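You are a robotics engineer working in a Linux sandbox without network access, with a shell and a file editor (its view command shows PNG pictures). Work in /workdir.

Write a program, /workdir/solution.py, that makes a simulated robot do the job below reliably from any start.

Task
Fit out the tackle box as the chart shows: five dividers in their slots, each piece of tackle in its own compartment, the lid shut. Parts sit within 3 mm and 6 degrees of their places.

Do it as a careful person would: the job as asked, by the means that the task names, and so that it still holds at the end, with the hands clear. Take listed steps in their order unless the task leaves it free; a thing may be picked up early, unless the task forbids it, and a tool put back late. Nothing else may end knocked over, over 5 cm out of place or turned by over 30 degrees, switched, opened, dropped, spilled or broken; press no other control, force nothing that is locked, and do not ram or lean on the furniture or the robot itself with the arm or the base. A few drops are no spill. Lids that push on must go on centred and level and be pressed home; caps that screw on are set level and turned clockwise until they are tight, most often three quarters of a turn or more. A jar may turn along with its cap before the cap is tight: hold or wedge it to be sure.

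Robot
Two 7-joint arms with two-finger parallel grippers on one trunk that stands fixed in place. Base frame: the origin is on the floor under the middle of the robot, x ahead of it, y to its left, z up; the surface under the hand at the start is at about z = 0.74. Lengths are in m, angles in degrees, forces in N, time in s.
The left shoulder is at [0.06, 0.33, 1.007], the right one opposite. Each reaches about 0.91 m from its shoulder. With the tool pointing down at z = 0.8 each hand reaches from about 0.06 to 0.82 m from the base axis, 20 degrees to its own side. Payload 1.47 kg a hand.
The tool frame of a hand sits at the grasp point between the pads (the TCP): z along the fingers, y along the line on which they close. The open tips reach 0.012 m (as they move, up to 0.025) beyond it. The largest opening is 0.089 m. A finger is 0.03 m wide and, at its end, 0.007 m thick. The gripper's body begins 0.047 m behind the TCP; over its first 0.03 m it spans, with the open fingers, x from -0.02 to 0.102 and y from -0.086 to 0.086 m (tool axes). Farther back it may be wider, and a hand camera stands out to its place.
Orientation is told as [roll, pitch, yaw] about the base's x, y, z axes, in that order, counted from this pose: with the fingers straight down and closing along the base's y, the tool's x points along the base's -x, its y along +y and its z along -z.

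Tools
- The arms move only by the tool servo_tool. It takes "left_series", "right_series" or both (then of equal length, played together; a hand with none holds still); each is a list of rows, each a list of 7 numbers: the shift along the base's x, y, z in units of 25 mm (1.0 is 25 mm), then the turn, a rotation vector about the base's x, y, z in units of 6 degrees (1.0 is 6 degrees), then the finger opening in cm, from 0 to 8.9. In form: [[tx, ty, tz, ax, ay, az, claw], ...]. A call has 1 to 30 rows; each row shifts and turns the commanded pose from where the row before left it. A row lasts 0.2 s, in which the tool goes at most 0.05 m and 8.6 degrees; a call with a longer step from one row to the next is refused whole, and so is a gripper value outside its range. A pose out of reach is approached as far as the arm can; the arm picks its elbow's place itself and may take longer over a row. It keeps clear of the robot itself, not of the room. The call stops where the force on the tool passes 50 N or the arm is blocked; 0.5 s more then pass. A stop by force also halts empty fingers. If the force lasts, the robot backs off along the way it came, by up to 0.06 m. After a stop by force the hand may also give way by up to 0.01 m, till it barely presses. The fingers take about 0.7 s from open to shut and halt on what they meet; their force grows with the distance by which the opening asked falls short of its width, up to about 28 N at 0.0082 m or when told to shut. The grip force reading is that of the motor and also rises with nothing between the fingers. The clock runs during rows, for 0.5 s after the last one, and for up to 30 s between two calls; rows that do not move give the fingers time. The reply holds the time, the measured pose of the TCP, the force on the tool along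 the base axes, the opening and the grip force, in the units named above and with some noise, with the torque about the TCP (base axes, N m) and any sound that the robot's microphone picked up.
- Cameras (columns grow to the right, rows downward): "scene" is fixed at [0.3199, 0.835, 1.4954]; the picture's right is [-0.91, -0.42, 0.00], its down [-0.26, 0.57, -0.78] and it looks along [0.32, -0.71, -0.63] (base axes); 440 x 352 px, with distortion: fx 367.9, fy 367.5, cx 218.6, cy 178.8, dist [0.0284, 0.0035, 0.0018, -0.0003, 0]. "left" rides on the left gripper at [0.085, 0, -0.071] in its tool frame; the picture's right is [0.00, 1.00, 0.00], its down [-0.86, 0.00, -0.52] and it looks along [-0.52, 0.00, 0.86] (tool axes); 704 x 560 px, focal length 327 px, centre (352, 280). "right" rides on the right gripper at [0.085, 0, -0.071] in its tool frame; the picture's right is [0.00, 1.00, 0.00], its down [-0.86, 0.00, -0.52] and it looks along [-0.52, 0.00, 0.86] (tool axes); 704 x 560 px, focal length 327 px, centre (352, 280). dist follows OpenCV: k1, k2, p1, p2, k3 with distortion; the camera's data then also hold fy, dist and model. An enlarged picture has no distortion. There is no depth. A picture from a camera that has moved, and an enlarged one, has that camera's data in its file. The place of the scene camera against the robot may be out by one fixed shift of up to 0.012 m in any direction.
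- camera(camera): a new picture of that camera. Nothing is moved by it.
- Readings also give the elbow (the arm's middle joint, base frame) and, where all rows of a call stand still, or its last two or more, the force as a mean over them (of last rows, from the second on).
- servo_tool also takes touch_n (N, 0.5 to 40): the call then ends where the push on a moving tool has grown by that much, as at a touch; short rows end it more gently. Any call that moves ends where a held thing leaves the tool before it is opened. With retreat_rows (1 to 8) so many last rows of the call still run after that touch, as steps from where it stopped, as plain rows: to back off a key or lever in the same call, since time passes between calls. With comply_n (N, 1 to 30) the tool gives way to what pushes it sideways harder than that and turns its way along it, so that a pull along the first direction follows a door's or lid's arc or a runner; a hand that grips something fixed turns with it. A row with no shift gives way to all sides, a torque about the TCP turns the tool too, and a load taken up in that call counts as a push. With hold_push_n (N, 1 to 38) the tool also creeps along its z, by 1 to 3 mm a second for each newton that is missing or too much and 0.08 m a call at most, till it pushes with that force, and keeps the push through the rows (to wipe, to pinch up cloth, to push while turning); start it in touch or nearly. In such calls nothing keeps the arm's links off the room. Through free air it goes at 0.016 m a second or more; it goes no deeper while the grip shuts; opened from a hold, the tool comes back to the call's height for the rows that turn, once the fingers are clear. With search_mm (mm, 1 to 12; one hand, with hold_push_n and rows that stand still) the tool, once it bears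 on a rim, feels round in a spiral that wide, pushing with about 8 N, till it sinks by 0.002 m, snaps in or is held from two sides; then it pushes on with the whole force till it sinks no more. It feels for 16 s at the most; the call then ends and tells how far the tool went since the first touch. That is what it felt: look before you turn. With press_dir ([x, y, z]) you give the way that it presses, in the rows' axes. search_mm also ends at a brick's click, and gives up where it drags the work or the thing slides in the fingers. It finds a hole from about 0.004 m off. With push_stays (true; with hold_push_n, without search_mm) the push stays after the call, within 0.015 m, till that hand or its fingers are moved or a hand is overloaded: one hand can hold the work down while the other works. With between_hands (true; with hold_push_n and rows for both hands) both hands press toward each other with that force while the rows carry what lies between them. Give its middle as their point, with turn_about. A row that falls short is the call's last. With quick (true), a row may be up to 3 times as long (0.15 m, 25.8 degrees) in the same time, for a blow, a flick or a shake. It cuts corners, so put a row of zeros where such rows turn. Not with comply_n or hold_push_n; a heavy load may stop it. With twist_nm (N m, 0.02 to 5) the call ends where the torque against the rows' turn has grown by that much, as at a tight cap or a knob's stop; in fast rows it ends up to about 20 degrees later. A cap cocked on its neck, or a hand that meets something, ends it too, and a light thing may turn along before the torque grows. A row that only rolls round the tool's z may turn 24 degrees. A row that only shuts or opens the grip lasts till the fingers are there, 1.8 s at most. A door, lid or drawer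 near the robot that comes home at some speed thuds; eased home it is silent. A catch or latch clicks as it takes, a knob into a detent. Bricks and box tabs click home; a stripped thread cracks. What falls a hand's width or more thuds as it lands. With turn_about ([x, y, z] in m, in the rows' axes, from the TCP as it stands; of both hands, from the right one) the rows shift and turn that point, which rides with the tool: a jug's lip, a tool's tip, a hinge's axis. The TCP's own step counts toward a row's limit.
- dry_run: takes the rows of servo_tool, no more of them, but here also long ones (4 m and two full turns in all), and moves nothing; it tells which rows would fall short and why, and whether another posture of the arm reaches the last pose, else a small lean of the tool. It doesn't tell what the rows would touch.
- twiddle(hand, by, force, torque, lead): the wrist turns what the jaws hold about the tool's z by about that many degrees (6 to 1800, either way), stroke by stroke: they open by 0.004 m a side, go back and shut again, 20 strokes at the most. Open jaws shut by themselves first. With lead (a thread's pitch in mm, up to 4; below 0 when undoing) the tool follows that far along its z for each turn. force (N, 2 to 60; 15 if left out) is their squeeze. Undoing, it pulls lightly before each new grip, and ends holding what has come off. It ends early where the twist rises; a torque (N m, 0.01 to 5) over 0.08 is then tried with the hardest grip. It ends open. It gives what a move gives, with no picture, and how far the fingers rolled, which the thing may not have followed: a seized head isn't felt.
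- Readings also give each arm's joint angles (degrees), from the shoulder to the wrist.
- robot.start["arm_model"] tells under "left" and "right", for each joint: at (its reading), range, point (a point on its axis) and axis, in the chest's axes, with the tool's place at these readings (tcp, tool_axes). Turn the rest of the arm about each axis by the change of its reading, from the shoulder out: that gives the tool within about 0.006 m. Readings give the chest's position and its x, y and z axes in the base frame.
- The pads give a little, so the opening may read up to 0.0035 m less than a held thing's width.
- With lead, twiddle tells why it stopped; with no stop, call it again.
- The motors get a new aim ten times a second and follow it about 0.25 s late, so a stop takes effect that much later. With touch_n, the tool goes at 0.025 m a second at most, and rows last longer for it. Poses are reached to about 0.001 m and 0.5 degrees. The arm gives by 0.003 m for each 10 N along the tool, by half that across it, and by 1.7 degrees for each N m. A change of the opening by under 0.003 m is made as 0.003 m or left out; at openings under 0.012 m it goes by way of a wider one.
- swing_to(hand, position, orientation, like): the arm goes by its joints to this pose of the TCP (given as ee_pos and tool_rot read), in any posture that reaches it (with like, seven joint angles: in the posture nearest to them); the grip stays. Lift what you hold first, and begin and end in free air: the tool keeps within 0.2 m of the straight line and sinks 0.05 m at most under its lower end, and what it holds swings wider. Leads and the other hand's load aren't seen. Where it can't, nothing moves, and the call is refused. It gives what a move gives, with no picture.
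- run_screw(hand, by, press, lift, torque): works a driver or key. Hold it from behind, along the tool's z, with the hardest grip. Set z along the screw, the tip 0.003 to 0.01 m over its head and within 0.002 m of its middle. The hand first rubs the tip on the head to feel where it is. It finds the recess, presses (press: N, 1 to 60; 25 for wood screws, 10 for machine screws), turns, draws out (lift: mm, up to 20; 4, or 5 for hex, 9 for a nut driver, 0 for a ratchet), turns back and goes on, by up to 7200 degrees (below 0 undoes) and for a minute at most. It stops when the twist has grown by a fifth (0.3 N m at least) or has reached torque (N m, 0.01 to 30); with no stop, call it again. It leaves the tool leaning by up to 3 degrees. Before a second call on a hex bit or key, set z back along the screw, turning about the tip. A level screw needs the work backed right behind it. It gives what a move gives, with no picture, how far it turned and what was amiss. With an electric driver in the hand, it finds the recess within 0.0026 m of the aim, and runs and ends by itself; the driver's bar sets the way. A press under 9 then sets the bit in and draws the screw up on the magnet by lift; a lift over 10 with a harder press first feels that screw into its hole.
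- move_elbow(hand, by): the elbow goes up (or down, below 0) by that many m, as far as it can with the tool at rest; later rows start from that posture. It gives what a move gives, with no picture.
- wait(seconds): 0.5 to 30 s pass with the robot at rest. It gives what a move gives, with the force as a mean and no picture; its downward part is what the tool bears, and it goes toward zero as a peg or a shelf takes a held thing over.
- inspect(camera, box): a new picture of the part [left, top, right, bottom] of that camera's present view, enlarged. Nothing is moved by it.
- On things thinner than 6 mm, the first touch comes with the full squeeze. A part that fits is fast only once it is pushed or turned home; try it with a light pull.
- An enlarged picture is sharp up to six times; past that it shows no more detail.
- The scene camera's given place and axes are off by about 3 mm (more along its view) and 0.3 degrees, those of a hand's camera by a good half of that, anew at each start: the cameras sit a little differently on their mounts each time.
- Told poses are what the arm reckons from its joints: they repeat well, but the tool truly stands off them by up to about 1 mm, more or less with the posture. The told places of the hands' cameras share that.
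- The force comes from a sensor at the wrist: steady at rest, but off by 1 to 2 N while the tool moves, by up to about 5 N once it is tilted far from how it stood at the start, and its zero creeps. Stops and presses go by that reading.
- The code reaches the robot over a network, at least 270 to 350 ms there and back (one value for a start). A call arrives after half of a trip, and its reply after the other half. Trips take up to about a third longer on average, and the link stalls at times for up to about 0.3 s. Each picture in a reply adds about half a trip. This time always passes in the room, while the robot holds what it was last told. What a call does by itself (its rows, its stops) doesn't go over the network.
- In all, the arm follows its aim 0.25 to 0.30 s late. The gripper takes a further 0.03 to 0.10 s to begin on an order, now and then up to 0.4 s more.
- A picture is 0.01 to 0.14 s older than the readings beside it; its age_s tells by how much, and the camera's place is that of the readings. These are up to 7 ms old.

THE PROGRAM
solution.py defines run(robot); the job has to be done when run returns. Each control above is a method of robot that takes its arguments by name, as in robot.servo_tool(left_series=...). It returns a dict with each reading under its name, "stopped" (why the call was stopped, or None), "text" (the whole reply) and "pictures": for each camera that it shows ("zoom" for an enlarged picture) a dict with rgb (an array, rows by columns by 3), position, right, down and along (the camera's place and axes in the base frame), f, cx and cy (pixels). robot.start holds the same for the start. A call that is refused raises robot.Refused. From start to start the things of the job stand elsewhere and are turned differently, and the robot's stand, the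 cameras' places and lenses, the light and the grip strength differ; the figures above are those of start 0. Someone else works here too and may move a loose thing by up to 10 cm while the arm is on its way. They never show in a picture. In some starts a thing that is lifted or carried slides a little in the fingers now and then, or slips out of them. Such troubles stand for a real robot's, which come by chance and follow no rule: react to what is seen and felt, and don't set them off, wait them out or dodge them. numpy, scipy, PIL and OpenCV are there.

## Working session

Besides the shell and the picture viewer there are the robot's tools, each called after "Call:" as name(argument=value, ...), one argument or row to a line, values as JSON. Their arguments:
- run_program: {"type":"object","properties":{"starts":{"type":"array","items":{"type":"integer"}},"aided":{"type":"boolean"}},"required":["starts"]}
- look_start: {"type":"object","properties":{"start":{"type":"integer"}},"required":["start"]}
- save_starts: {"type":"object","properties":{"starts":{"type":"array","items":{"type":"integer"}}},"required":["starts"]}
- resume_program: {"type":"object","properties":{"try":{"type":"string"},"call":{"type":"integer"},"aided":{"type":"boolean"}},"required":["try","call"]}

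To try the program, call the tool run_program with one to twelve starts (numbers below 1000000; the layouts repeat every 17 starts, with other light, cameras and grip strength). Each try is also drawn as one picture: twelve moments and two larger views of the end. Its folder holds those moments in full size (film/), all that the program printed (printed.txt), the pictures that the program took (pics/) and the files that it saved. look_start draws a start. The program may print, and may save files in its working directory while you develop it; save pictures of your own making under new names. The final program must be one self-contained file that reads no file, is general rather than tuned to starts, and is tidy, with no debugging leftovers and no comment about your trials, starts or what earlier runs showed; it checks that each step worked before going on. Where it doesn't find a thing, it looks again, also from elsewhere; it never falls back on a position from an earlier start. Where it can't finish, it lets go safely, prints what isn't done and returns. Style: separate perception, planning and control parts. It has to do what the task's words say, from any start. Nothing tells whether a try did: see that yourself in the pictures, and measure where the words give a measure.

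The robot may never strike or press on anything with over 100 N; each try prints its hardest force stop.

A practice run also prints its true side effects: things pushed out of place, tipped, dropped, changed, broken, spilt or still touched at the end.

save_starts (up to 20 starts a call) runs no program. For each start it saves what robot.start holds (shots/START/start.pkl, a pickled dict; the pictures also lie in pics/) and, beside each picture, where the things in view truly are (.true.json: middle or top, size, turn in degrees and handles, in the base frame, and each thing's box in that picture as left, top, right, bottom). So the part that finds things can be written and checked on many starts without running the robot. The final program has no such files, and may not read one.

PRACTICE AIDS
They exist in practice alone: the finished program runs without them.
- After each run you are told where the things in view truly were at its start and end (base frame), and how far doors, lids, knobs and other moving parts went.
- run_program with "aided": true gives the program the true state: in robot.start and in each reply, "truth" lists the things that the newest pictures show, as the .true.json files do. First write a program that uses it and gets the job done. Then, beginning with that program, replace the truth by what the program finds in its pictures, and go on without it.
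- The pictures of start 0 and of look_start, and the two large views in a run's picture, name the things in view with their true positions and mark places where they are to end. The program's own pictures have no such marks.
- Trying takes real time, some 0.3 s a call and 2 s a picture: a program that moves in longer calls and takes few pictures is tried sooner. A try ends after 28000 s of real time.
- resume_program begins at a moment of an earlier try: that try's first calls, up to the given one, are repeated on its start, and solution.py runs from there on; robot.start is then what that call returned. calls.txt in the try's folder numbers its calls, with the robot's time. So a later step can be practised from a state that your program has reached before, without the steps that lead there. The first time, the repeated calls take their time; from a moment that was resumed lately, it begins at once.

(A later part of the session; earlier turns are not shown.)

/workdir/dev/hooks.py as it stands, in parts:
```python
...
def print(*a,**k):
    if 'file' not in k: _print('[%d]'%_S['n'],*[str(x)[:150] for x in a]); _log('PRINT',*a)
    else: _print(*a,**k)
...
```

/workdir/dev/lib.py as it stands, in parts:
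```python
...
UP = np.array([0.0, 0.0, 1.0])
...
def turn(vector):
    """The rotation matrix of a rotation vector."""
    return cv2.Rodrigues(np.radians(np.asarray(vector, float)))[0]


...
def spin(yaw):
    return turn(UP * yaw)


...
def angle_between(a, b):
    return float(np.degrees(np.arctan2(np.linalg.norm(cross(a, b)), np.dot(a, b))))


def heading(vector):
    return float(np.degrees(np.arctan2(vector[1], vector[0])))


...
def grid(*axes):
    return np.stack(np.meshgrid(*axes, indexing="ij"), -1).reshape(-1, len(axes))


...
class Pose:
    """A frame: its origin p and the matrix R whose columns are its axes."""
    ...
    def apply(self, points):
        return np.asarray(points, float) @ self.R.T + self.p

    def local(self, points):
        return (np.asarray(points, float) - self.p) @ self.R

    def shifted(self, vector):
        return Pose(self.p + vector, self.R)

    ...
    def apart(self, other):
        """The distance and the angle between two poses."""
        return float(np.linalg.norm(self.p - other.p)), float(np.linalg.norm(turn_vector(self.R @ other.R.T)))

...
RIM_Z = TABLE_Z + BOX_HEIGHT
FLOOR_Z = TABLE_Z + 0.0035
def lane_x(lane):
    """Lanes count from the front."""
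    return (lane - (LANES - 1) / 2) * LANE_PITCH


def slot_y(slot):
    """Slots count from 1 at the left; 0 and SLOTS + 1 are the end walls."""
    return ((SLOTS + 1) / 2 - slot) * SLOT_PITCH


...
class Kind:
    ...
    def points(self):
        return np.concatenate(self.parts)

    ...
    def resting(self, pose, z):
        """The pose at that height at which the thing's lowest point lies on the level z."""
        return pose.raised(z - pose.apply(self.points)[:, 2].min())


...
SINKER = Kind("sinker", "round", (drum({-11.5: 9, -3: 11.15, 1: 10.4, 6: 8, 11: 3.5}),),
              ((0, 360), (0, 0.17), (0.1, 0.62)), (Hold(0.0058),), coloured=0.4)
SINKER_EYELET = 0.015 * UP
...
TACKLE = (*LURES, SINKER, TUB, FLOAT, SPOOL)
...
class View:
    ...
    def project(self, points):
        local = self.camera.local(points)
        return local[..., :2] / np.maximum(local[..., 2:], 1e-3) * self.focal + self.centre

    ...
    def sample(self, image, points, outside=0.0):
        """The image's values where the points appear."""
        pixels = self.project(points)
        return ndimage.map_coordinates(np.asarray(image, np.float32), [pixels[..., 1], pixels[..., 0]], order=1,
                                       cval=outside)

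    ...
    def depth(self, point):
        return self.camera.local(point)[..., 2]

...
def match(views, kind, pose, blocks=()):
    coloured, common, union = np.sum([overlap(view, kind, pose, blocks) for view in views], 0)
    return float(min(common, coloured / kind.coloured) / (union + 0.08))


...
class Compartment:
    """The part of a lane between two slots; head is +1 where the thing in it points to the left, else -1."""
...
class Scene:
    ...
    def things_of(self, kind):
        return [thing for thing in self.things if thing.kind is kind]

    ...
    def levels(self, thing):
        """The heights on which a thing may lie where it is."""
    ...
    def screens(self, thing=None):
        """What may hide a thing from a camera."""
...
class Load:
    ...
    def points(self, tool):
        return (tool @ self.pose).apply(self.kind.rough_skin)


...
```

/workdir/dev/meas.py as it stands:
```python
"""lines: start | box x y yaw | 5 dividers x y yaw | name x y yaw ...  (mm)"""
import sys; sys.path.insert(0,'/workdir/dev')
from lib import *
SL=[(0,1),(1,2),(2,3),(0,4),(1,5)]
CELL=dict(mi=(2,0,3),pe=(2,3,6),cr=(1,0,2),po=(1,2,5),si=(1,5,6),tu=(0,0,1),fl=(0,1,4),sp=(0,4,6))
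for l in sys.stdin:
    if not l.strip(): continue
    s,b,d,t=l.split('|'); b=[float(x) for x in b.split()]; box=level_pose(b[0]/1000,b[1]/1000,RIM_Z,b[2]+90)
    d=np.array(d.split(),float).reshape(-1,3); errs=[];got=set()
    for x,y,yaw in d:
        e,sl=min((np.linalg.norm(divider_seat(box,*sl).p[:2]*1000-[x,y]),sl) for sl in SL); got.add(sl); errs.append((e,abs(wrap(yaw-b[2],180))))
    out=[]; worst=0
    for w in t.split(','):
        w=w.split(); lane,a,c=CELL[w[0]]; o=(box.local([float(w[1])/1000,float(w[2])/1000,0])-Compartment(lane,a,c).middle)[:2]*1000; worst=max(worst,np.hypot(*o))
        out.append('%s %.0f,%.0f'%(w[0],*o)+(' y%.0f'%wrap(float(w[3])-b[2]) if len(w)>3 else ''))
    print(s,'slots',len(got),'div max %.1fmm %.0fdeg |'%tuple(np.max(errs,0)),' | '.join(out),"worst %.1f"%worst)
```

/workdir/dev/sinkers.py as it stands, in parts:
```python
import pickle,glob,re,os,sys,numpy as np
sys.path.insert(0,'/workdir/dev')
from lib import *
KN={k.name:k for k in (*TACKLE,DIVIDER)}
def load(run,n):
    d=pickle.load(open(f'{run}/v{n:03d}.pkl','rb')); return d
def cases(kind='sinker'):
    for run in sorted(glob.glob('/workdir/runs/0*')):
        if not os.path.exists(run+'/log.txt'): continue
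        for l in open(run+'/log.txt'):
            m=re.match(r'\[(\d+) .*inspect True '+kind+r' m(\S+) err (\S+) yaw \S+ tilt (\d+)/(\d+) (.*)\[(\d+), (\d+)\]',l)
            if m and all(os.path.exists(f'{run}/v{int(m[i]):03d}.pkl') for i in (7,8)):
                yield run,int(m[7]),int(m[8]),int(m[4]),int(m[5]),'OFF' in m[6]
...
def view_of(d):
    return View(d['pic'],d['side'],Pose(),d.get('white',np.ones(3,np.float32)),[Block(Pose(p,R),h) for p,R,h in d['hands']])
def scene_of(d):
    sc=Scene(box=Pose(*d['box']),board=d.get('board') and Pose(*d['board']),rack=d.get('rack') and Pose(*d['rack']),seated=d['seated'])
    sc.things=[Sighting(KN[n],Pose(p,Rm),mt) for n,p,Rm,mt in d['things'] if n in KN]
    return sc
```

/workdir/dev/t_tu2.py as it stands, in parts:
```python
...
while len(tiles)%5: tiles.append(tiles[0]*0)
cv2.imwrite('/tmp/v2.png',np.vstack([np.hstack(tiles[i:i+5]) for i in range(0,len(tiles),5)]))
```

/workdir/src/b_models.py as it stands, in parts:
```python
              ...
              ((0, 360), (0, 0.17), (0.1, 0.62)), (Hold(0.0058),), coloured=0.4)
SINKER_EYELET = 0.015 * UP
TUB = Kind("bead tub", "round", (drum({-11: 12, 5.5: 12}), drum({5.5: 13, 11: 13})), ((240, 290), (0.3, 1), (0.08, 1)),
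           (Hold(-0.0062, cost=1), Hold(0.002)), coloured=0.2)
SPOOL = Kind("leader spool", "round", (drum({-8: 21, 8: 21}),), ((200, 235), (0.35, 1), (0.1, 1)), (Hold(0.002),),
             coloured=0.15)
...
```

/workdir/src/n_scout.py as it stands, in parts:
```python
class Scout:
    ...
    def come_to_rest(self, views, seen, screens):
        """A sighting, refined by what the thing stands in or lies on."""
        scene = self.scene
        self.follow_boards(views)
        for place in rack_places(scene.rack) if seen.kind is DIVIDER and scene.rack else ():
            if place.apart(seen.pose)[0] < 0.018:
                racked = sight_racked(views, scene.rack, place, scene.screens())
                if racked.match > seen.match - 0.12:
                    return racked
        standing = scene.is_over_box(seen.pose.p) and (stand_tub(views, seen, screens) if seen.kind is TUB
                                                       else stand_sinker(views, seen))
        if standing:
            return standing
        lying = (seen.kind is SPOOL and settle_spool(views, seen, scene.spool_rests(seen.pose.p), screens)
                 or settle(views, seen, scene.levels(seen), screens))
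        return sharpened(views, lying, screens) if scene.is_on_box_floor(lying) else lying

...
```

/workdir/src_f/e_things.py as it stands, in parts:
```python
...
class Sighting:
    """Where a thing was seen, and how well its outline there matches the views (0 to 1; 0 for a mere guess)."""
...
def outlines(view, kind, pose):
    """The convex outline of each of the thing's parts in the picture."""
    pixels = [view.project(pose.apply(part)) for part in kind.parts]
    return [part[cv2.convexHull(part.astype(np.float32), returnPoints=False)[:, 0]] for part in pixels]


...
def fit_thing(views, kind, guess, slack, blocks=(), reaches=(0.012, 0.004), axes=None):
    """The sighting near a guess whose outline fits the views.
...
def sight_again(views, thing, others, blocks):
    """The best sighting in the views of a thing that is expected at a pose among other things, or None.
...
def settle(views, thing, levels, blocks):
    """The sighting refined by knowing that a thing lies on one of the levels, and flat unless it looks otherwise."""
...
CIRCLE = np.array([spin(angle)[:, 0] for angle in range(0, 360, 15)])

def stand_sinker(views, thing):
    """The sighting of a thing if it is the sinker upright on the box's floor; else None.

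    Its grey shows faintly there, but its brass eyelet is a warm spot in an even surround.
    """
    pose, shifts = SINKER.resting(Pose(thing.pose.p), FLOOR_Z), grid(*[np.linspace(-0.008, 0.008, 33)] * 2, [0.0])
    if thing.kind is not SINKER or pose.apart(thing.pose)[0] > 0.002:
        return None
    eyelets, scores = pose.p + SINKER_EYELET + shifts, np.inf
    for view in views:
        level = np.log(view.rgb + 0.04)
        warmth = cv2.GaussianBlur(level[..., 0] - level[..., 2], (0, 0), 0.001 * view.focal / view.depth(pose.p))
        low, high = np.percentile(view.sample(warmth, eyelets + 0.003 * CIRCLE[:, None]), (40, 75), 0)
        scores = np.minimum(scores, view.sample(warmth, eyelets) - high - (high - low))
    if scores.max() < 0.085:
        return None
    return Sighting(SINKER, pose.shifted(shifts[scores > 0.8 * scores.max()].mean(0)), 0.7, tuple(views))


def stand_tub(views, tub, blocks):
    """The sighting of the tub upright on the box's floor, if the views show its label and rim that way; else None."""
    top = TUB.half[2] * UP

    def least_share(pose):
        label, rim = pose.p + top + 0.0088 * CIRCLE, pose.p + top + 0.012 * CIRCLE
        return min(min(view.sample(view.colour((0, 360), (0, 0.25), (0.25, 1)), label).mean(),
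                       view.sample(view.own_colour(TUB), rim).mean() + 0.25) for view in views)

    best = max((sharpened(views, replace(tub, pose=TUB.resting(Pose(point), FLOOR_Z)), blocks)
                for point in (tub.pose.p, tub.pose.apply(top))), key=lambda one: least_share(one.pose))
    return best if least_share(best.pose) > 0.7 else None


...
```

```bash
cd /workdir; python3 - <<'E'
p='src/e_things.py'; s=open(p).read()
a=s.index("def stand_sinker("); b=s.index("def stand_tub(")
s=s[:a]+'''def brass_scores(view, points):
    """How plainly each of the points is a warm spot in an even surround, like the sinker's eyelet; 1 is plain."""
    level = np.log(view.rgb + 0.04)
    warmth = cv2.GaussianBlur(level[..., 0] - level[..., 2], (0, 0), 0.001 * view.focal / view.depth(points[0]))
    low, high = np.percentile(view.sample(warmth, points + 0.003 * CIRCLE[:, None]), (40, 75), 0)
    return (view.sample(warmth, points) - high - (high - low)) / 0.085


def stand_sinker(views, thing):
    """The sighting of a thing if it is the sinker upright on the box's floor, where its grey hardly shows; or None."""
    pose, shifts = SINKER.resting(Pose(thing.pose.p), FLOOR_Z), grid(*[np.linspace(-0.008, 0.008, 33)] * 2, [0.0])
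    if thing.kind is not SINKER or pose.apart(thing.pose)[0] > 0.002:
        return None
    scores = np.min([brass_scores(view, pose.p + SINKER_EYELET + shifts) for view in views], 0)
    if scores.max() < 1:
        return None
    return Sighting(SINKER, pose.shifted(shifts[scores > 0.8 * scores.max()].mean(0)), 0.7, tuple(views))


def orient_sinker(views, sinker, blocks):
    """The sighting of the sinker, upright if its eyelet shows on top and else lying; its outline tells little of that."""
    def eyelet_score(pose, radius):
        spots = pose.apply(SINKER_EYELET) + radius * grid(*[np.linspace(-1, 1, 9)] * 3)
        return max(brass_scores(view, spots).max() for view in views)

    middle = sinker.pose.p
    if eyelet_score(Pose(middle), 0.003) > 1:
        return fit_thing(views, SINKER, Pose(middle), np.array([20, 20, 4, 0.1, 0.1, 0.1]), blocks, (0.006, 0.004))
    lying = (fit_thing(views, SINKER, Pose(middle, spin(yaw) @ turn([0, 103, 0])), np.array([4, 20, 20, 8, 5, 0.1]),
                       blocks, (0.006, 0.004)) for yaw in range(0, 360, 30))
    best = max(lying, key=lambda one: one.match + 0.04 * np.clip(eyelet_score(one.pose, 0.002), 0, 2))
    return best if best.match > sinker.match - 0.08 else sinker


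'''+s[b:]
open(p,'w').write(s)
E
dev/build.sh lib; cat > /tmp/ey2.py <<'E'
import sys,time; sys.path.insert(0,'/workdir/dev')
from sinkers import *
tiles=[]; S=150; k=0
for run,a,b,est,tr,inbox in cases():
    if tr<20 and (inbox or est<20 and not run[-12:] in ('054_start431','075_start489','075_start492','079_start504') and '033' not in run and '032' not in run): continue
    ds=[load(run,n) for n in (a,b)]; vs=[view_of(d) for d in ds]; sc=scene_of(ds[1])
    t=[t for t in ds[1]['truth'] if 'sinker' in t['name']]
    if not t or not sc.things_of(SINKER): continue
    th=sc.things_of(SINKER)[0]; bl=sc.screens(th)
    seen=sight_again(vs,th,sc.things,bl)
    if seen is None: print(run[-12:],a,'unseen'); continue
    t0=time.time(); o=orient_sinker(vs,seen,bl); dt=time.time()-t0; r=settle(vs,o,sc.levels(o),bl)
    tl=lambda s:angle_between(s.pose.R[:,2],UP)
    print(run[-12:],a,'box' if inbox else '','truth',tr,'was %.0f (%.2f) now %.0f (%.2f) head %.0f'%(tl(seen),seen.match,tl(r),r.match,heading(r.pose.R[:,2])),'err',((r.pose.p-t[0]['centre'])*1000).round(),'%.1fs'%dt)
    if tr>=20:
      for v in vs:
        c=v.project(r.pose.p); s=S/2/(0.022*v.focal/v.depth(r.pose.p))
        im=cv2.warpAffine((np.clip(v.rgb[...,::-1],0,1)**0.7*255).astype(np.uint8),np.array([[s,0,S/2-s*c[0]],[0,s,S/2-s*c[1]]]),(S,S),flags=cv2.INTER_CUBIC)
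        f=lambda p:((p-c)*s+S/2).round().astype(np.int32)
        cv2.polylines(im,[f(outlines(v,SINKER,r.pose)[0])],True,(0,255,0),1); cv2.circle(im,tuple(map(int,f(v.project(r.pose.apply(SINKER_EYELET))))),8,(0,0,255),1)
        cv2.putText(im,f"{a} {tr}/{tl(r):.0f}",(3,12),0,0.4,(0,255,255),1); tiles.append(im)
while len(tiles)%8: tiles.append(tiles[0]*0)
cv2.imwrite('/tmp/v2.png',np.vstack([np.hstack(tiles[i:i+8]) for i in range(0,len(tiles),8)]))
E
timeout 560 python3 /tmp/ey2.py
```

```text
/032_start20 291  truth 0 was 7 (0.82) now 0 (0.81) head -44 err [-0.  2.  1.] 0.1s
/032_start20 306  truth 0 was 7 (0.86) now 0 (0.86) head -41 err [0. 2. 0.] 0.1s
/032_start25 285  truth 0 was 9 (0.87) now 0 (0.85) head 46 err [1. 0. 1.] 0.1s
/032_start26 331  truth 0 was 8 (0.89) now 0 (0.87) head -176 err [ 0. -0.  1.] 0.1s
/032_start34 320  truth 0 was 5 (0.89) now 0 (0.88) head -158 err [-0. -1.  1.] 0.1s
/033_start27 411  truth 0 was 6 (0.90) now 0 (0.88) head -17 err [2. 0. 1.] 0.1s
/033_start28 544  truth 0 was 4 (0.86) now 0 (0.86) head 80 err [-0. -1.  0.] 0.1s
/033_start29 428  truth 0 was 6 (0.90) now 0 (0.89) head -137 err [ 0. -0.  1.] 0.1s
/033_start31 314  truth 0 was 3 (0.88) now 0 (0.88) head -132 err [0. 0. 1.] 0.1s
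/033_start32 675  truth 0 was 5 (0.87) now 0 (0.87) head 58 err [0. 1. 1.] 0.1s
/033_start33 604  truth 0 was 5 (0.86) now 0 (0.85) head -49 err [ 0. -0.  1.] 0.1s
/033_start33 619  truth 98 was 92 (0.80) now 103 (0.78) head 178 err [1. 0. 4.] 1.7s
/033_start33 718  truth 100 was 96 (0.83) now 102 (0.79) head 172 err [0. 2. 5.] 0.9s
/033_start33 727  truth 100 was 98 (0.78) now 102 (0.77) head -179 err [ 1. -1.  5.] 1.8s
/033_start33 742  truth 93 was 82 (0.76) now 0 (0.68) head -21 err [ 1. -1.  1.] 0.2s
/033_start33 758  truth 93 was 86 (0.85) now 99 (0.79) head -167 err [-1. -0. -0.] 0.9s
/033_start33 764  truth 93 was 82 (0.81) now 103 (0.77) head -175 err [-2.  1. -1.] 0.9s
/033_start33 770  truth 93 was 77 (0.80) now 103 (0.77) head 178 err [-3.  1. -1.] 1.0s
/033_start33 776  truth 93 was 83 (0.83) now 103 (0.79) head -173 err [-2.  1. -1.] 1.1s
/033_start33 790  truth 114 was 85 (0.83) now 102 (0.82) head -172 err [ 1. -2.  0.] 0.9s
/033_start33 796  truth 114 was 89 (0.85) now 101 (0.85) head -173 err [ 1. -2.  0.] 1.0s
/033_start33 805  truth 114 was 23 (0.81) now 105 (0.78) head -28 err [ 5. -2.  0.] 2.0s
/033_start33 819  truth 114 was 20 (0.81) now 101 (0.80) head 170 err [-1.  0.  0.] 1.4s
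/033_start33 839  truth 114 was 101 (0.82) now 103 (0.80) head 175 err [0. 1. 0.] 0.9s
/033_start33 849  truth 114 was 103 (0.85) now 103 (0.84) head 175 err [ 0. -0.  0.] 1.8s
/033_start33 965 box truth 114 was 96 (0.66) now 103 (0.66) head 2 err [-1.  2. -0.] 1.9s
038_start129 459  truth 93 was 89 (0.84) now 100 (0.82) head 29 err [ 0. -0. -1.] 0.9s
054_start431 246  truth 0 was 8 (0.86) now 0 (0.85) head -144 err [0. 0. 1.] 0.1s
054_start431 264  truth 0 was 15 (0.77) now 0 (0.77) head -97 err [-0.  1.  0.] 0.2s
075_start489 356  truth 0 was 6 (0.86) now 0 (0.84) head -29 err [-0. -0.  1.] 0.2s
075_start489 371  truth 0 was 16 (0.81) now 0 (0.79) head -128 err [-1.  0.  1.] 0.1s
075_start492 376  truth 0 was 8 (0.87) now 0 (0.85) head -13 err [ 0. -0.  1.] 0.2s
079_start504 292  truth 0 was 12 (0.89) now 0 (0.89) head -101 err [ 0. -0.  1.] 0.2s
079_start504 309  truth 114 was 108 (0.86) now 105 (0.82) head -5 err [-0.  0.  0.] 1.9s
079_start504 501  truth 93 was 82 (0.85) now 104 (0.82) head -174 err [-1. -0. -1.] 2.0s
079_start504 519  truth 0 was 94 (0.87) now 0 (0.86) head -34 err [0. 0. 1.] 0.2s
079_start504 537  truth 114 was 29 (0.83) now 103 (0.89) head 177 err [-1. -0.  0.] 2.1s
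079_start504 572 box truth 152 was 96 (0.73) now 104 (0.72) head 116 err [-2. -2. 10.] 1.9s
079_start504 585 box truth 152 was 109 (0.72) now 105 (0.71) head 117 err [-2. -1.  7.] 1.9s
079_start504 599 box truth 134 was 96 (0.73) now 101 (0.75) head -34 err [ 1. -4.  9.] 1.0s
079_start504 614 box truth 152 was 91 (0.67) now 105 (0.67) head -159 err [-8.  3. 18.] 0.9s
079_start504 623 box truth 152 was 85 (0.68) now 100 (0.66) head 59 err [ 4. -2. 14.] 1.0s
079_start504 635 box truth 152 was 32 (0.68) now 102 (0.71) head -87 err [-2. -0. 14.] 0.8s
079_start504 659 box truth 100 was 90 (0.85) now 100 (0.78) head 118 err [-1. -1. -1.] 1.5s
079_start504 673 box truth 114 was 106 (0.86) now 106 (0.83) head 110 err [-0.  0. -0.] 2.0s
079_start504 687 box truth 114 was 112 (0.68) now 103 (0.69) head 50 err [-3.  0. -0.] 1.2s
079_start504 701 box truth 114 was 107 (0.78) now 103 (0.78) head 96 err [-4.  6. 13.] 0.9s
079_start504 720 box truth 114 was 94 (0.71) now 103 (0.68) head 95 err [-1.  2. -0.] 1.8s
```

View /tmp/v2.png

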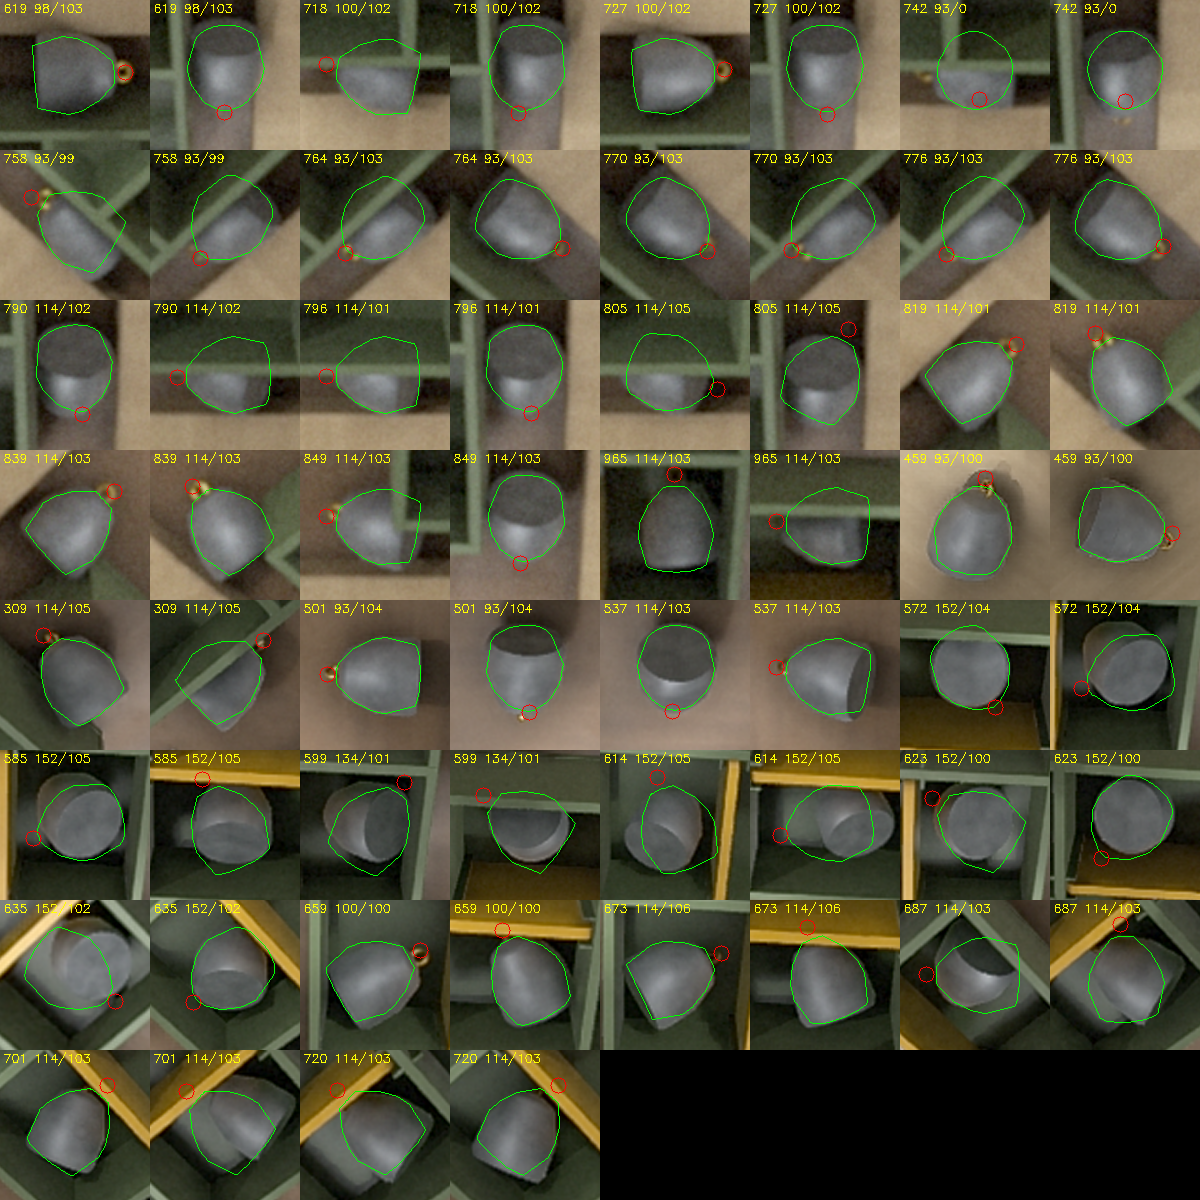

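```bash
cd /workdir; python3 - <<'E'
p='src/e_things.py'; s=open(p).read()
a=s.index("def orient_sinker("); b=s.index("def stand_tub(")
s=s[:a]+'''def orient_sinker(views, sinker, blocks):
    """The sighting of the sinker, upright if its eyelet shows on top, else on its side; its outline hardly tells."""
    def eyelet_score(pose):
        spots = pose.apply(SINKER_EYELET) + grid(*[np.linspace(-0.003, 0.003, 13)] * 2, [0.0])
        return max(brass_scores(view, spots).max() for view in views)

    def fit(axes, slack):
        return fit_thing(views, SINKER, Pose(sinker.pose.p, axes), np.array(slack), blocks, (0.006, 0.004))

    upright = fit(np.eye(3), [20, 20, 4, 0.1, 0.1, 0.1])
    if eyelet_score(upright.pose) > 1 and upright.match > sinker.match - 0.06:
        return upright
    lying = max((fit(spin(yaw) @ turn([0, SINKER_LYING, 0]), [4, 20, 20, 8, 5, 0.1]) for yaw in range(0, 360, 30)),
                key=lambda one: one.match + 0.04 * np.clip(eyelet_score(one.pose), 0, 2))
    return lying if lying.match > sinker.match - 0.08 else sinker


'''+s[b:]
open(p,'w').write(s)
p='src/b_models.py'; s=open(p).read()
s=s.replace("SINKER_EYELET = 0.015 * UP\n","SINKER_EYELET = 0.015 * UP\nSINKER_LYING = 103.0  # How far it is tilted on its side, between its belly and its shoulder.\n")
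open(p,'w').write(s)
p='src/n_scout.py'; s=open(p).read()
s=s.replace("""            return standing
        lying = (seen.kind is SPOOL""","""            return standing
        if seen.kind is SINKER:
            seen = orient_sinker(views, seen, screens)
        lying = (seen.kind is SPOOL""")
open(p,'w').write(s)
E
dev/build.sh lib; sed -i "s/if tr<20 and (inbox or est<20.*continue/if tr<20 and inbox: continue/" /tmp/ey2.py; timeout 570 python3 /tmp/ey2.py > /tmp/ey2.txt; wc -l /tmp/ey2.txt; awk '{for(i=1;i<=NF;i++){if($i=="truth")t=$(i+1); if($i=="now")n=$(i+1)}; if((t<20)!=(n<20)||/unseen/)print}' /tmp/ey2.txt; grep " 742 \| 805 " /tmp/ey2.txt; wc -l /tmp/c_*.txt; pgrep -f t_cmp2
```

```text
116 /tmp/ey2.txt
/033_start33 742  truth 93 was 82 (0.76) now 103 (0.76) head -168 err [-1. -1. -1.] 1.1s
/033_start33 805  truth 114 was 23 (0.81) now 105 (0.78) head -28 err [ 5. -2.  0.] 1.0s
  370 /tmp/c_new.txt
  370 /tmp/c_old.txt
  740 total
```

```bash
cd /workdir; paste -d'\n' /tmp/c_old.txt /tmp/c_new.txt | awk 'NR%2{a=$0;next}{split(a,x,"|");split($0,y,"|"); if(x[2]!=y[2]) print x[1] "|" x[2] " => " y[2]}' | cut -c1-190 | tee /tmp/d.txt | wc -l; head -70 /tmp/d.txt; grep -c None /tmp/c_old.txt /tmp/c_new.txt
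```

```text
37
079_start501 518 float t7 | box c7 tip [ 1  0 -1] l16->16 w17.6 =>  box c7 tip [-1  0  0] l13->9 w17.3
079_start502 424 float t8 | box c1 tip [-5  0 -3] l8->7 w17.6 =>  box c2 tip [-5  0 -4] l8->7 w17.6
079_start504 390 leader spool t32 | box c8 tip [ 2  0 -2] l2->25 w42.0 =>  box c15 tip [-1  0 -2] l13->29 w42.0
079_start504 507 sinker t82 | right c15 tip [  3   0 -10] l34->20 w22.3 =>  right c15 tip [  4   0 -11] l34->20 w22.3
079_start504 525 sinker t94 | right c23 tip [  3   0 -12] l34->32 w22.3 =>  right c24 tip [  0   0 -11] l24->42 w22.3
079_start505 431 float t9 | box c1 tip [ 2  0 -3] l8->8 w17.6 =>  box c1 tip [ 2  0 -4] l8->8 w17.6
079_start506 447 float t7 | box c11 tip [-6  1 -3] l10->3 w17.3 =>  box c7 tip [-1  0  0] l13->9 w17.3
079_start506 485 leader spool t31 | box c6 tip [4 0 0] l9->16 w42.0 =>  box c9 tip [ 4  0 -1] l26->12 w42.0
079_start508 582 float t7 | box c28 tip [-17   0   2] l26->32 w17.3 =>  box c31 tip [-21   0   2] l26->32 w17.3
075_start486 496 leader spool t0 | box c16 tip [11  0  4] l24->31 w42.0 =>  box c18 tip [11  0  6] l34->34 w42.0
075_start487 413 leader spool t32 | box c8 tip [-2  0 -2] l1->25 w42.0 =>  box c13 tip [4 0 0] l9->31 w42.0
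075_start488 363 float t6 | box c1 tip [ 2  0 -3] l8->5 w17.6 =>  box c1 tip [ 2  0 -4] l8->5 w17.6
075_start488 442 bead tub t96 | right c21 tip [-3  0 -3] l34->34 w26.0 =>  right c21 tip [-2  0 -2] l34->34 w26.0
075_start489 488 float t7 | box c5 tip [-6  0 -3] l8->8 w17.6 =>  box c5 tip [-6  0 -4] l8->8 w17.6
075_start489 549 leader spool t30 | box c5 tip [-4  0  0] l10->14 w42.0 =>  box c8 tip [-4  0 -2] l23->14 w42.0
075_start489 575 leader spool t44 | right c21 tip [21  0  0] l24->19 w42.0 =>  None
075_start491 536 float t7 | right c39 tip [-29   3   5] l38->29 w17.4 =>  None
075_start491 560 float t7 | right c40 tip [-29   3   5] l38->29 w17.4 =>  None
075_start491 591 float t3 | right c55 tip [-19   5   9] l44->37 w17.3 =>  None
075_start494 451 leader spool t33 | box c7 tip [4 0 0] l8->18 w42.0 =>  box c9 tip [ 0  0 -1] l18->21 w42.0
075_start500 431 leader spool t18 | box c1 tip [4 0 0] l8->10 w42.0 =>  box c1 tip [ 4  0 -1] l8->10 w42.0
054_start426 427 leader spool t33 | box c7 tip [4 0 0] l8->18 w42.0 =>  box c9 tip [ 0  0 -1] l19->20 w42.0
054_start428 413 leader spool t29 | box c5 tip [4 0 0] l8->14 w42.0 =>  box c7 tip [ 4  0 -2] l21->14 w42.0
054_start429 532 bead tub t90 | right c21 tip [ -3   0 -11] l35->28 w25.8 =>  right c23 tip [-1  0 -7] l26->38 w25.7
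054_start432 460 leader spool t19 | box c1 tip [4 0 0] l8->11 w42.0 =>  box c1 tip [ 4  0 -1] l8->11 w42.0
054_start433 391 float t7 | box c10 tip [ 1  0 -1] l16->16 w17.6 =>  box c7 tip [-1  0  0] l13->9 w17.3
050_start310 387 bead tub t85 | right c21 tip [ -1   0 -11] l26->33 w26.0 =>  right c24 tip [-2  0 -6] l19->41 w26.0
050_start312 464 popper t0 | right c12 tip [9 0 0] l13->13 w22.7 =>  right c11 tip [17  0 -1] l13->13 w22.7
050_start312 513 bead tub t89 | right c18 tip [  3   0 -11] l34->27 w25.8 =>  right c19 tip [ 1  0 -8] l34->27 w25.8
050_start313 431 leader spool t19 | box c1 tip [4 0 0] l8->11 w42.0 =>  box c1 tip [ 4  0 -1] l8->11 w42.0
050_start314 401 float t7 | box c4 tip [-6  0 -3] l8->8 w17.6 =>  box c4 tip [-6  0 -4] l8->8 w17.6
050_start315 358 float t9 | box c1 tip [ 2  0 -3] l8->8 w17.6 =>  box c1 tip [ 2  0 -4] l8->8 w17.6
050_start316 446 leader spool t0 | box c16 tip [11  0  4] l24->31 w42.0 =>  box c18 tip [11  0  6] l34->34 w42.0
050_start317 430 leader spool t32 | box c8 tip [-2  0 -2] l5->25 w42.0 =>  box c15 tip [-1  0 -2] l13->30 w42.0
050_start317 481 popper t0 | right c33 tip [-12   1   4] l25->18 w22.1 =>  None
050_start319 415 float t7 | box c9 tip [-6  1 -3] l10->3 w17.3 =>  box c7 tip [-1  0  0] l13->9 w17.3
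050_start319 489 leader spool t31 | box c6 tip [4 0 0] l9->16 w42.0 =>  box c9 tip [ 4  0 -1] l26->12 w42.0
/tmp/c_old.txt:0
/tmp/c_new.txt:5
```

```bash
cd /workdir; cat dev/meas2.py; cat > dev/inbox.py <<'E'
"""Recorded in-box inspections with the true offsets (box pose fitted to box + dividers)."""
import sys; sys.path.insert(0,'/workdir/dev')
from sinkers import *
KEY={'minnow':'minnow','pencil':'pencil','crank':'crank','popper':'popper','sinker':'sinker','bead tub':'tub','float':'float','leader spool':'spool'}
CELLS=dict(zip(TACKLE,[Compartment(*c) for c in [(2,0,3),(2,3,6),(1,0,2),(1,2,5),(1,5,6),(0,0,1),(0,1,4),(0,4,6)]]))
def true_box(T,guess):
    b=[t for t in T if t['name']=='tackle box']; P=[];Q=[]
    if b: P+=[np.zeros(2)]*2; Q+=[np.array(b[0]['centre'][:2])]*2
    for t in T:
        if t['name']=='yellow divider':
            l=guess.local(t['centre'])
            for s in ((0,1),(0,4),(1,2),(1,5),(2,3)):
                m=np.array([lane_x(s[0]),slot_y(s[1])])
                if np.linalg.norm(l[:2]-m)<0.005: P.append(m);Q.append(np.array(t['centre'][:2]))
    if len(P)<5: return None
    P,Q=np.array(P),np.array(Q); p,q=P-P.mean(0),Q-Q.mean(0); a=np.arctan2((p[:,0]*q[:,1]-p[:,1]*q[:,0]).sum(),(p*q).sum())
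    R=spin(np.degrees(a)); return Pose(np.array([*(Q.mean(0)-R[:2,:2]@P.mean(0)),RIM_Z]),R)
def inspections(pats=('050','054','075','079')):
    for run in sorted(r for p in pats for r in glob.glob(f'/workdir/runs/{p}*')):
        if not os.path.exists(run+'/log.txt'): continue
        for l in open(run+'/log.txt'):
            m=re.match(r'\[(\d+) .*inspect True (.+?) m(\S+) err (\S+) yaw (\S+) tilt (\d+)/(\d+) OFF .*\[(\d+), (\d+)\]',l)
            if m: yield run,KN[m[2]],int(m[1]),int(m[8]),int(m[9]),int(m[7]),float(m[5])
def after(run,n):
    f=[f for f in sorted(glob.glob(run+'/v*.pkl')) if int(f[-7:-4])>n]
    return pickle.load(open(f[0],'rb')) if f else None
if __name__=='__main__':
    E={}
    for run,k,n,a,b,tilt,yerr in inspections():
        d0=load(run,b); d=after(run,n)
        if d is None or (tilt>60 and k.form=='round'): continue
        sc=scene_of(d); T=d0['truth']; tb=true_box(T,sc.box); t=[t for t in T if KEY[k.name] in t['name']]
        if tb is None or not t or not sc.things_of(k): continue
        th=sc.things_of(k)[0]; est=sc.box.local(th.pose.apply([*k.centre,0]))[:2]; tr=tb.local(t[0]['centre'])[:2]
        E.setdefault(k.name,[]).append([*((est-tr)*1000),yerr,*((tr-CELLS[k].middle[:2])*1000),int(run[-3:]) if run[-3:].isdigit() else 0,n])
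    for k,e in E.items():
        e=np.array(e); r=np.hypot(*e[:,:2].T)
        print(k,len(e),'mean',e[:,:3].mean(0).round(2),'sd',e[:,:3].std(0).round(2),'p90 %.1f'%np.percentile(r,90),'worst',[(int(x[5]),int(x[6]),*x[:2].round(1).tolist()) for x in e[np.argsort(-r)[:3]]])
E
python3 dev/inbox.py
```

```text
"""as meas.py, but the box pose is fitted to its own and the dividers' rounded places"""
import sys; sys.path.insert(0,'/workdir/dev')
from lib import *
SL=[(0,1),(1,2),(2,3),(0,4),(1,5)]
CELL=dict(mi=(2,0,3),pe=(2,3,6),cr=(1,0,2),po=(1,2,5),si=(1,5,6),tu=(0,0,1),fl=(0,1,4),sp=(0,4,6))
def refine(b,d):
    box=level_pose(b[0]/1000,b[1]/1000,RIM_Z,b[2]+90)
    sl=[min(SL,key=lambda sl:np.linalg.norm(divider_seat(box,*sl).p[:2]*1000-q[:2])) for q in d]
    def f(v):
        B=level_pose(v[0]/1000,v[1]/1000,RIM_Z,v[2]+90)
        return np.concatenate([(v-b)/0.29]+[(divider_seat(B,*s).p[:2]*1000-q[:2])/0.45 for s,q in zip(sl,d)])
    v=least_squares(f,np.array(b,float),bounds=(np.array(b)-.5,np.array(b)+.5)).x
    return level_pose(v[0]/1000,v[1]/1000,RIM_Z,v[2]+90),sl
if __name__=='__main__':
  A={}
  for l in sys.stdin:
    if not l.strip(): continue
    s,b,d,t=l.split('|'); b=[float(x) for x in b.split()]; d=np.array(d.split(),float).reshape(-1,3)
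    box,sl=refine(b,d); by=box.yaw-90
    errs=[(np.linalg.norm(divider_seat(box,*k).p[:2]*1000-q[:2]),abs(wrap(q[2]-by,180))) for k,q in zip(sl,d)]
    out=[]; worst=0
    for w in t.split(','):
        w=w.split(); o=(box.local([float(w[1])/1000,float(w[2])/1000,0])-Compartment(*CELL[w[0]]).middle)[:2]*1000; worst=max(worst,np.hypot(*o))
        A.setdefault(w[0],[]).append(o)
        out.append('%s %.1f,%.1f'%(w[0],*o)+(' y%.0f'%wrap(float(w[3])-by) if len(w)>3 else ''))
    print(s,len(set(sl)),'div %.1f %.0f|'%tuple(np.max(errs,0)),'|'.join(out),"WORST %.1f"%worst)
  for k,v in A.items(): print(k,np.mean(v,0).round(1),np.std(v,0).round(1))
minnow 67 mean [ 0.78  0.02 -0.1 ] sd [0.56 0.7  0.55] p90 1.7 worst [(510, 183, 1.0, 1.9), (503, 198, 1.4, -1.5), (507, 222, 2.0, -0.4)]
pencil 91 mean [ 0.3   0.31 -0.08] sd [0.56 0.82 0.52] p90 1.7 worst [(501, 356, 0.5, 3.4), (489, 249, 0.9, 1.9), (503, 268, 0.9, 1.9)]
crank 69 mean [-0.    0.07 -0.14] sd [ 0.83  1.09 42.94] p90 1.7 worst [(312, 248, 2.0, -5.0), (505, 301, -1.1, 4.7), (312, 292, -3.0, -2.9)]
popper 54 mean [ 0.2   0.05 -0.39] sd [0.53 0.75 0.87] p90 1.4 worst [(428, 307, 0.2, -2.1), (319, 321, -0.0, -1.8), (504, 466, 0.9, 1.4)]
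sinker 47 mean [-0.75  1.18  0.  ] sd [1.49 2.1  0.  ] p90 5.4 worst [(310, 312, -3.0, 7.4), (429, 459, -1.8, 7.6), (426, 301, -3.5, 5.1)]
float 56 mean [-0.01 -0.09 -0.09] sd [0.61 0.54 0.47] p90 1.2 worst [(509, 525, -1.3, -1.2), (510, 450, 0.9, 1.4), (425, 520, -1.4, -0.0)]
leader spool 40 mean [ 0.32 -0.21  0.  ] sd [0.4 0.5 0. ] p90 1.2 worst [(317, 448, 0.8, -1.5), (428, 433, -0.6, -1.1), (508, 493, 1.2, 0.3)]
bead tub 53 mean [0.36 0.42 0.  ] sd [0.48 0.6  0.  ] p90 1.3 worst [(430, 369, 1.6, 1.2), (315, 344, -0.2, 1.9), (425, 453, 1.5, 0.5)]
```

```bash
cd /workdir; cat > /tmp/fin.py <<'E'
import sys; sys.path.insert(0,'/workdir/dev')
from inbox import *
last={}
for run,k,n,a,b,tilt,yerr in inspections(('054','075','079')): last[run,k]=(n,b,tilt)
E={}
for (run,k),(n,b,tilt) in last.items():
    d0=load(run,b); d=after(run,n)
    if d is None or (tilt>60 and k.form=='round'): continue
    sc=scene_of(d); T=d0['truth']; tb=true_box(T,sc.box); t=[t for t in T if KEY[k.name] in t['name']]
    if tb is None or not t or not sc.things_of(k): continue
    th=sc.things_of(k)[0]; est=sc.box.local(th.pose.apply([*k.centre,0]))[:2]; tr=tb.local(t[0]['centre'])[:2]
    # truth at the last picture before the lid
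    fin=None
    for f in sorted(glob.glob(run+'/v*.pkl'),key=lambda f:-int(f[-7:-4]))[:12]:
        e=pickle.load(open(f,'rb')); t2=[t for t in e['truth'] or [] if KEY[k.name] in t['name']]; b2=true_box(e['truth'] or [],Pose(*e['box']))
        if t2 and b2: fin=b2.local(t2[0]['centre'])[:2]; break
    m=CELLS[k].middle[:2]
    E.setdefault(k.name,[]).append([*((est-tr)*1000),*((est-m)*1000),*(((tr if fin is None else fin)-m)*1000),int(run[-3:])])
for k,e in E.items():
    e=np.array(e); f=np.hypot(*e[:,4:6].T)
    print('%-12s'%k,len(e),'err',e[:,:2].mean(0).round(1),e[:,:2].std(0).round(1),'| est',e[:,2:4].mean(0).round(1),e[:,2:4].std(0).round(1),'| true',e[:,4:6].mean(0).round(1),e[:,4:6].std(0).round(1),'worst',[(int(x[6]),round(float(np.hypot(*x[2:4])),1),round(float(np.hypot(*x[4:6])),1)) for x in e[np.argsort(-f)[:4]]])
E
python3 /tmp/fin.py
```

```text
minnow       31 err [0.9 0. ] [0.6 0.7] | est [0.3 0.3] [0.7 0.8] | true [-0.4  0.5] [0.9 0.9] worst [(491, 1.5, 2.7), (433, 1.9, 2.4), (509, 2.0, 2.3), (434, 1.4, 2.2)]
pencil       32 err [0.2 0.2] [0.5 0.7] | est [0.1 0.6] [0.7 0.8] | true [0.  0.2] [1.  1.1] worst [(501, 1.3, 3.0), (424, 2.0, 2.7), (428, 1.9, 2.1), (431, 2.1, 2.1)]
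crank        32 err [0.  0.1] [0.7 0.6] | est [-0.1  0.4] [0.8 0.7] | true [-0.1  0.4] [0.7 0.8] worst [(425, 1.8, 2.2), (488, 1.4, 1.8), (500, 1.4, 1.7), (432, 1.3, 1.7)]
popper       31 err [ 0.2 -0.1] [0.5 0.7] | est [-0.   0.2] [0.7 0.9] | true [-0.1  0.4] [0.8 1. ] worst [(490, 1.7, 2.4), (429, 0.4, 1.9), (426, 1.3, 1.8), (427, 0.2, 1.8)]
sinker       31 err [-0.5  0.8] [1.4 1.5] | est [-0.4  0.6] [1.4 1.6] | true [-0.  -0.1] [0.4 0.7] worst [(507, 1.7, 1.9), (424, 1.1, 1.8), (494, 1.5, 1.3), (433, 3.4, 1.1)]
bead tub     29 err [0.4 0.4] [0.5 0.6] | est [-0.2 -0. ] [0.9 0.9] | true [-0.5 -0.3] [1.1 0.8] worst [(426, 1.6, 2.6), (504, 1.8, 2.4), (429, 1.2, 2.1), (430, 1.2, 2.1)]
float        28 err [ 0.  -0.1] [0.6 0.6] | est [-0.1  0.2] [1.2 0.9] | true [-0.3  0.2] [1.3 1. ] worst [(426, 4.3, 4.0), (425, 3.4, 3.8), (510, 2.0, 3.7), (494, 1.9, 2.4)]
leader spool 29 err [ 0.3 -0.2] [0.4 0.5] | est [-0.1 -0.2] [1.  0.6] | true [-41.9  25.2] [221.  133.2] worst [(489, 3.4, 1414.4), (425, 1.7, 1.7), (433, 1.6, 1.6), (488, 0.7, 1.6)]
```

```bash
cd /workdir; for r in runs/054* runs/075* runs/079*; do grep "inspect True sinker.*OFF" $r/log.txt 2>/dev/null | tail -1 | sed "s/^/${r: -3} /" | cut -d' ' -f1,2,7-9,13-20; done | column -c 200; grep -A12 "inspect True float.*OFF" runs/054_start426/log.txt | grep -v "grip\|lifted" | tail -22 | cut -c1-150
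```

```text
[369 781s] inspect True float m0.72 err 0,-0,-1 yaw -1 tilt 7/19 OFF -3,-0 y-2 [364, 368]
[375 796s]   reply ["stopped in row 8 (right hand): the force on the tool changed by as much as was asked; the commanded pose now lies on the row's l
[377 800s] PRINT drag float True 1 533,-13,838 y89 l0 9s
[385 813s] inspect True float m0.77 err -0,0,-1 yaw -1 tilt 7/19 OFF -3,1 y-1 [380, 384]
[385 813s] choose float 5s None
[391 834s]   reply ["stopped in row 8 (right hand): the force on the tool changed by as much as was asked; the commanded pose now lies on the row's l
[393 838s] PRINT drag float True 1 532,-12,839 y-91 l0 10s
[401 848s] inspect True float m0.74 err 1,-0,-1 yaw -2 tilt 7/19 OFF -3,-0 y-0 [396, 400]
[408 872s]   reply ["stopped in row 8 (right hand): the force on the tool changed by as much as was asked; the commanded pose now lies on the row's l
[410 876s] PRINT drag float True 1 532,-13,839 y134 l0 12s
[418 887s] inspect True float m0.77 err 0,-1,-1 yaw -1 tilt 7/19 OFF -4,0 y1 [413, 417]
[424 903s] inspect True leader spool m0.90 err 1,-1,0 yaw 0 tilt 33/34  [421, 424]
[425 903s] choose leader spool 1s right 681,-417,784 y-179 l8 open 60/42.0 -> 521,-95,782 y179 l18 drop 5 shift 0
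[427 911s] confirm True m0.92 err 1,-1,0 yaw 0 tilt 33/34
[432 923s] picked gap 0.042
[436 926s] in_hand True err 1,1,0 yaw 0 tilt 7/8 moved 0.0mm 0.0deg gap 0.042
[437 932s] let go 524,-96,781 y179 l18 drop 3 F [-0.4, -0.2, 0.5]
[447 946s] inspect True leader spool m0.87 err 1,-0,-0 yaw 0 tilt 0/0 OFF -0,-1 y-84 [442, 446]
[447 946s] choose minnow 3s None
[450 964s] choose minnow 6s right 427,-369,772 y103 l13 open 27/20.1 -> 456,-14,772 y89 l13 drop 0 shift 0
[452 967s] confirm True m0.89 err 1,-0,0 yaw -1 tilt 0/0bash: column: command not found
```

```bash
cd /workdir; for r in runs/075* runs/079*; do grep "inspect True sinker.*OFF" $r/log.txt 2>/dev/null | tail -1 | sed "s/^/${r: -3} /" | cut -d' ' -f1,2,7-9,13-20; done; for r in runs/075* runs/079*; do echo -n "${r: -3}: "; grep "inspect True float.*OFF\|choose float.*->\|drag float" $r/log.txt | sed -E 's/.*choose float [0-9]+s \w+ \S+ \S+ (l[0-9]+) open (\S+) -> \S+ \S+ (l[0-9]+) (drop [0-9]+).*/[\1>\3 \2 \4]/; s/.*OFF (\S+ \S+).*/\1;/; s/.*drag float.*/drag/' | tr '\n' ' '; echo; done
```

```text
486 [375 m0.70 err -1,0,-0 0/0 OFF 0,-1 y-87 [371, 375]
487 [341 m0.70 err -0,0,-0 0/0 OFF 1,0 y-87 [338, 341]
488 [347 m0.70 err -0,0,-0 0/0 OFF 0,0 y-87 [343, 347]
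489 [424 m0.70 err -1,0,-0 0/0 OFF 1,0 y-82 [420, 424]
490 [366 m0.70 err -0,0,-0 0/0 OFF 1,-1 y-96 [363, 366]
491 [393 m0.70 err 0,0,-0 0/0 OFF -0,0 y-69 [390, 393]
492 [403 m0.70 err 1,0,-0 0/0 OFF 1,0 y-91 [400, 403]
494 [360 m0.70 err 1,-0,-0 0/0 OFF 2,-0 y-90 [357, 360]
495 [351 m0.70 err 0,-0,-0 0/0 OFF 0,0 y-93 [347, 351]
500 [343 m0.70 err 0,-1,-0 0/0 OFF 0,-1 y-92 [340, 343]
501 [471 m0.70 err 0,1,-0 0/0 OFF 1,1 y-90 [468, 471]
502 [359 m0.70 err -0,1,-0 0/0 OFF -0,0 y-79 [356, 359]
503 [407 m0.70 err 1,-0,-0 0/0 OFF 1,-0 y-87 [404, 407]
504 [723 m0.65 err -4,-0,0 94/114 OFF 1,-2 y-87 [720, 723]
505 [416 m0.70 err -1,0,-0 0/0 OFF 0,-1 y-87 [413, 416]
506 [384 m0.70 err -0,-0,-0 0/0 OFF 1,0 y-82 [380, 384]
507 [437 m0.70 err 1,1,-0 0/0 OFF 0,2 y-96 [433, 437]
508 [422 m0.70 err -1,1,-0 0/0 OFF 0,-1 y-70 [419, 422]
509 [444 m0.70 err 0,1,-0 0/0 OFF -0,0 y-90 [441, 444]
510 [366 m0.70 err 0,1,-0 0/0 OFF -0,-1 y-85 [363, 366]
486: [l0>l0 36/17.6 drop 0] -1,-4 y0; [l0>l0 13/8.3 drop 0] -0,-3 y0; [l0>l0 13/8.3 drop 0] 0,1 y0; 
487: [l0>l0 36/17.6 drop 0] -1,1 y-0; 
488: [l8>l5 36/17.6 drop 0] 0,-1 y-3; 
489: [l8>l8 30/17.6 drop 0] -1,2 y-1; [l0>l0 14/7.1 drop 0] -1,-0 y1; 
490: [l0>l0 36/17.6 drop 0] 1,-0 y0; 
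491: [l38>l29 22/17.4 drop 0] drag drag [l38>l29 22/17.4 drop 0] [l44>l37 22/17.3 drop 0] 
492: [l0>l0 36/17.6 drop 0] 0,1 y-0; 
494: [l0>l0 36/17.6 drop 0] -1,1 y-1; 
495: [l0>l0 36/17.6 drop 0] -0,0 y-0; 
500: [l0>l0 26/8.3 drop 0] 0,1 y-0; 
501: [l13>l9 35/17.3 drop 0] -3,-0 y-4; [l0>l0 13/8.3 drop 0] -1,3 y-1; [l0>l0 14/7.1 drop 0] -1,0 y-2; 
502: [l8>l7 36/17.6 drop 0] -0,-1 y1; 
503: [l0>l0 36/17.6 drop 0] -0,0 y-2; 
504: [l0>l0 36/17.6 drop 0] -0,2 y-1; 
505: [l8>l8 36/17.6 drop 2] 1,1 y-2; 
506: [l13>l9 35/17.3 drop 0] -1,-1 y-1; 
507: [l0>l0 36/17.6 drop 0] 1,2 y-1; [l0>l0 13/8.3 drop 0] 1,0 y-0; 
508: drag drag drag [l26>l32 24/17.3 drop 12] [l0>l0 36/17.6 drop 0] 1,-2 y0; 
509: [l0>l0 36/17.6 drop 0] 1,0 y-0; 
510: [l10>l3 35/17.3 drop 0] -2,-0 y-3; 
```

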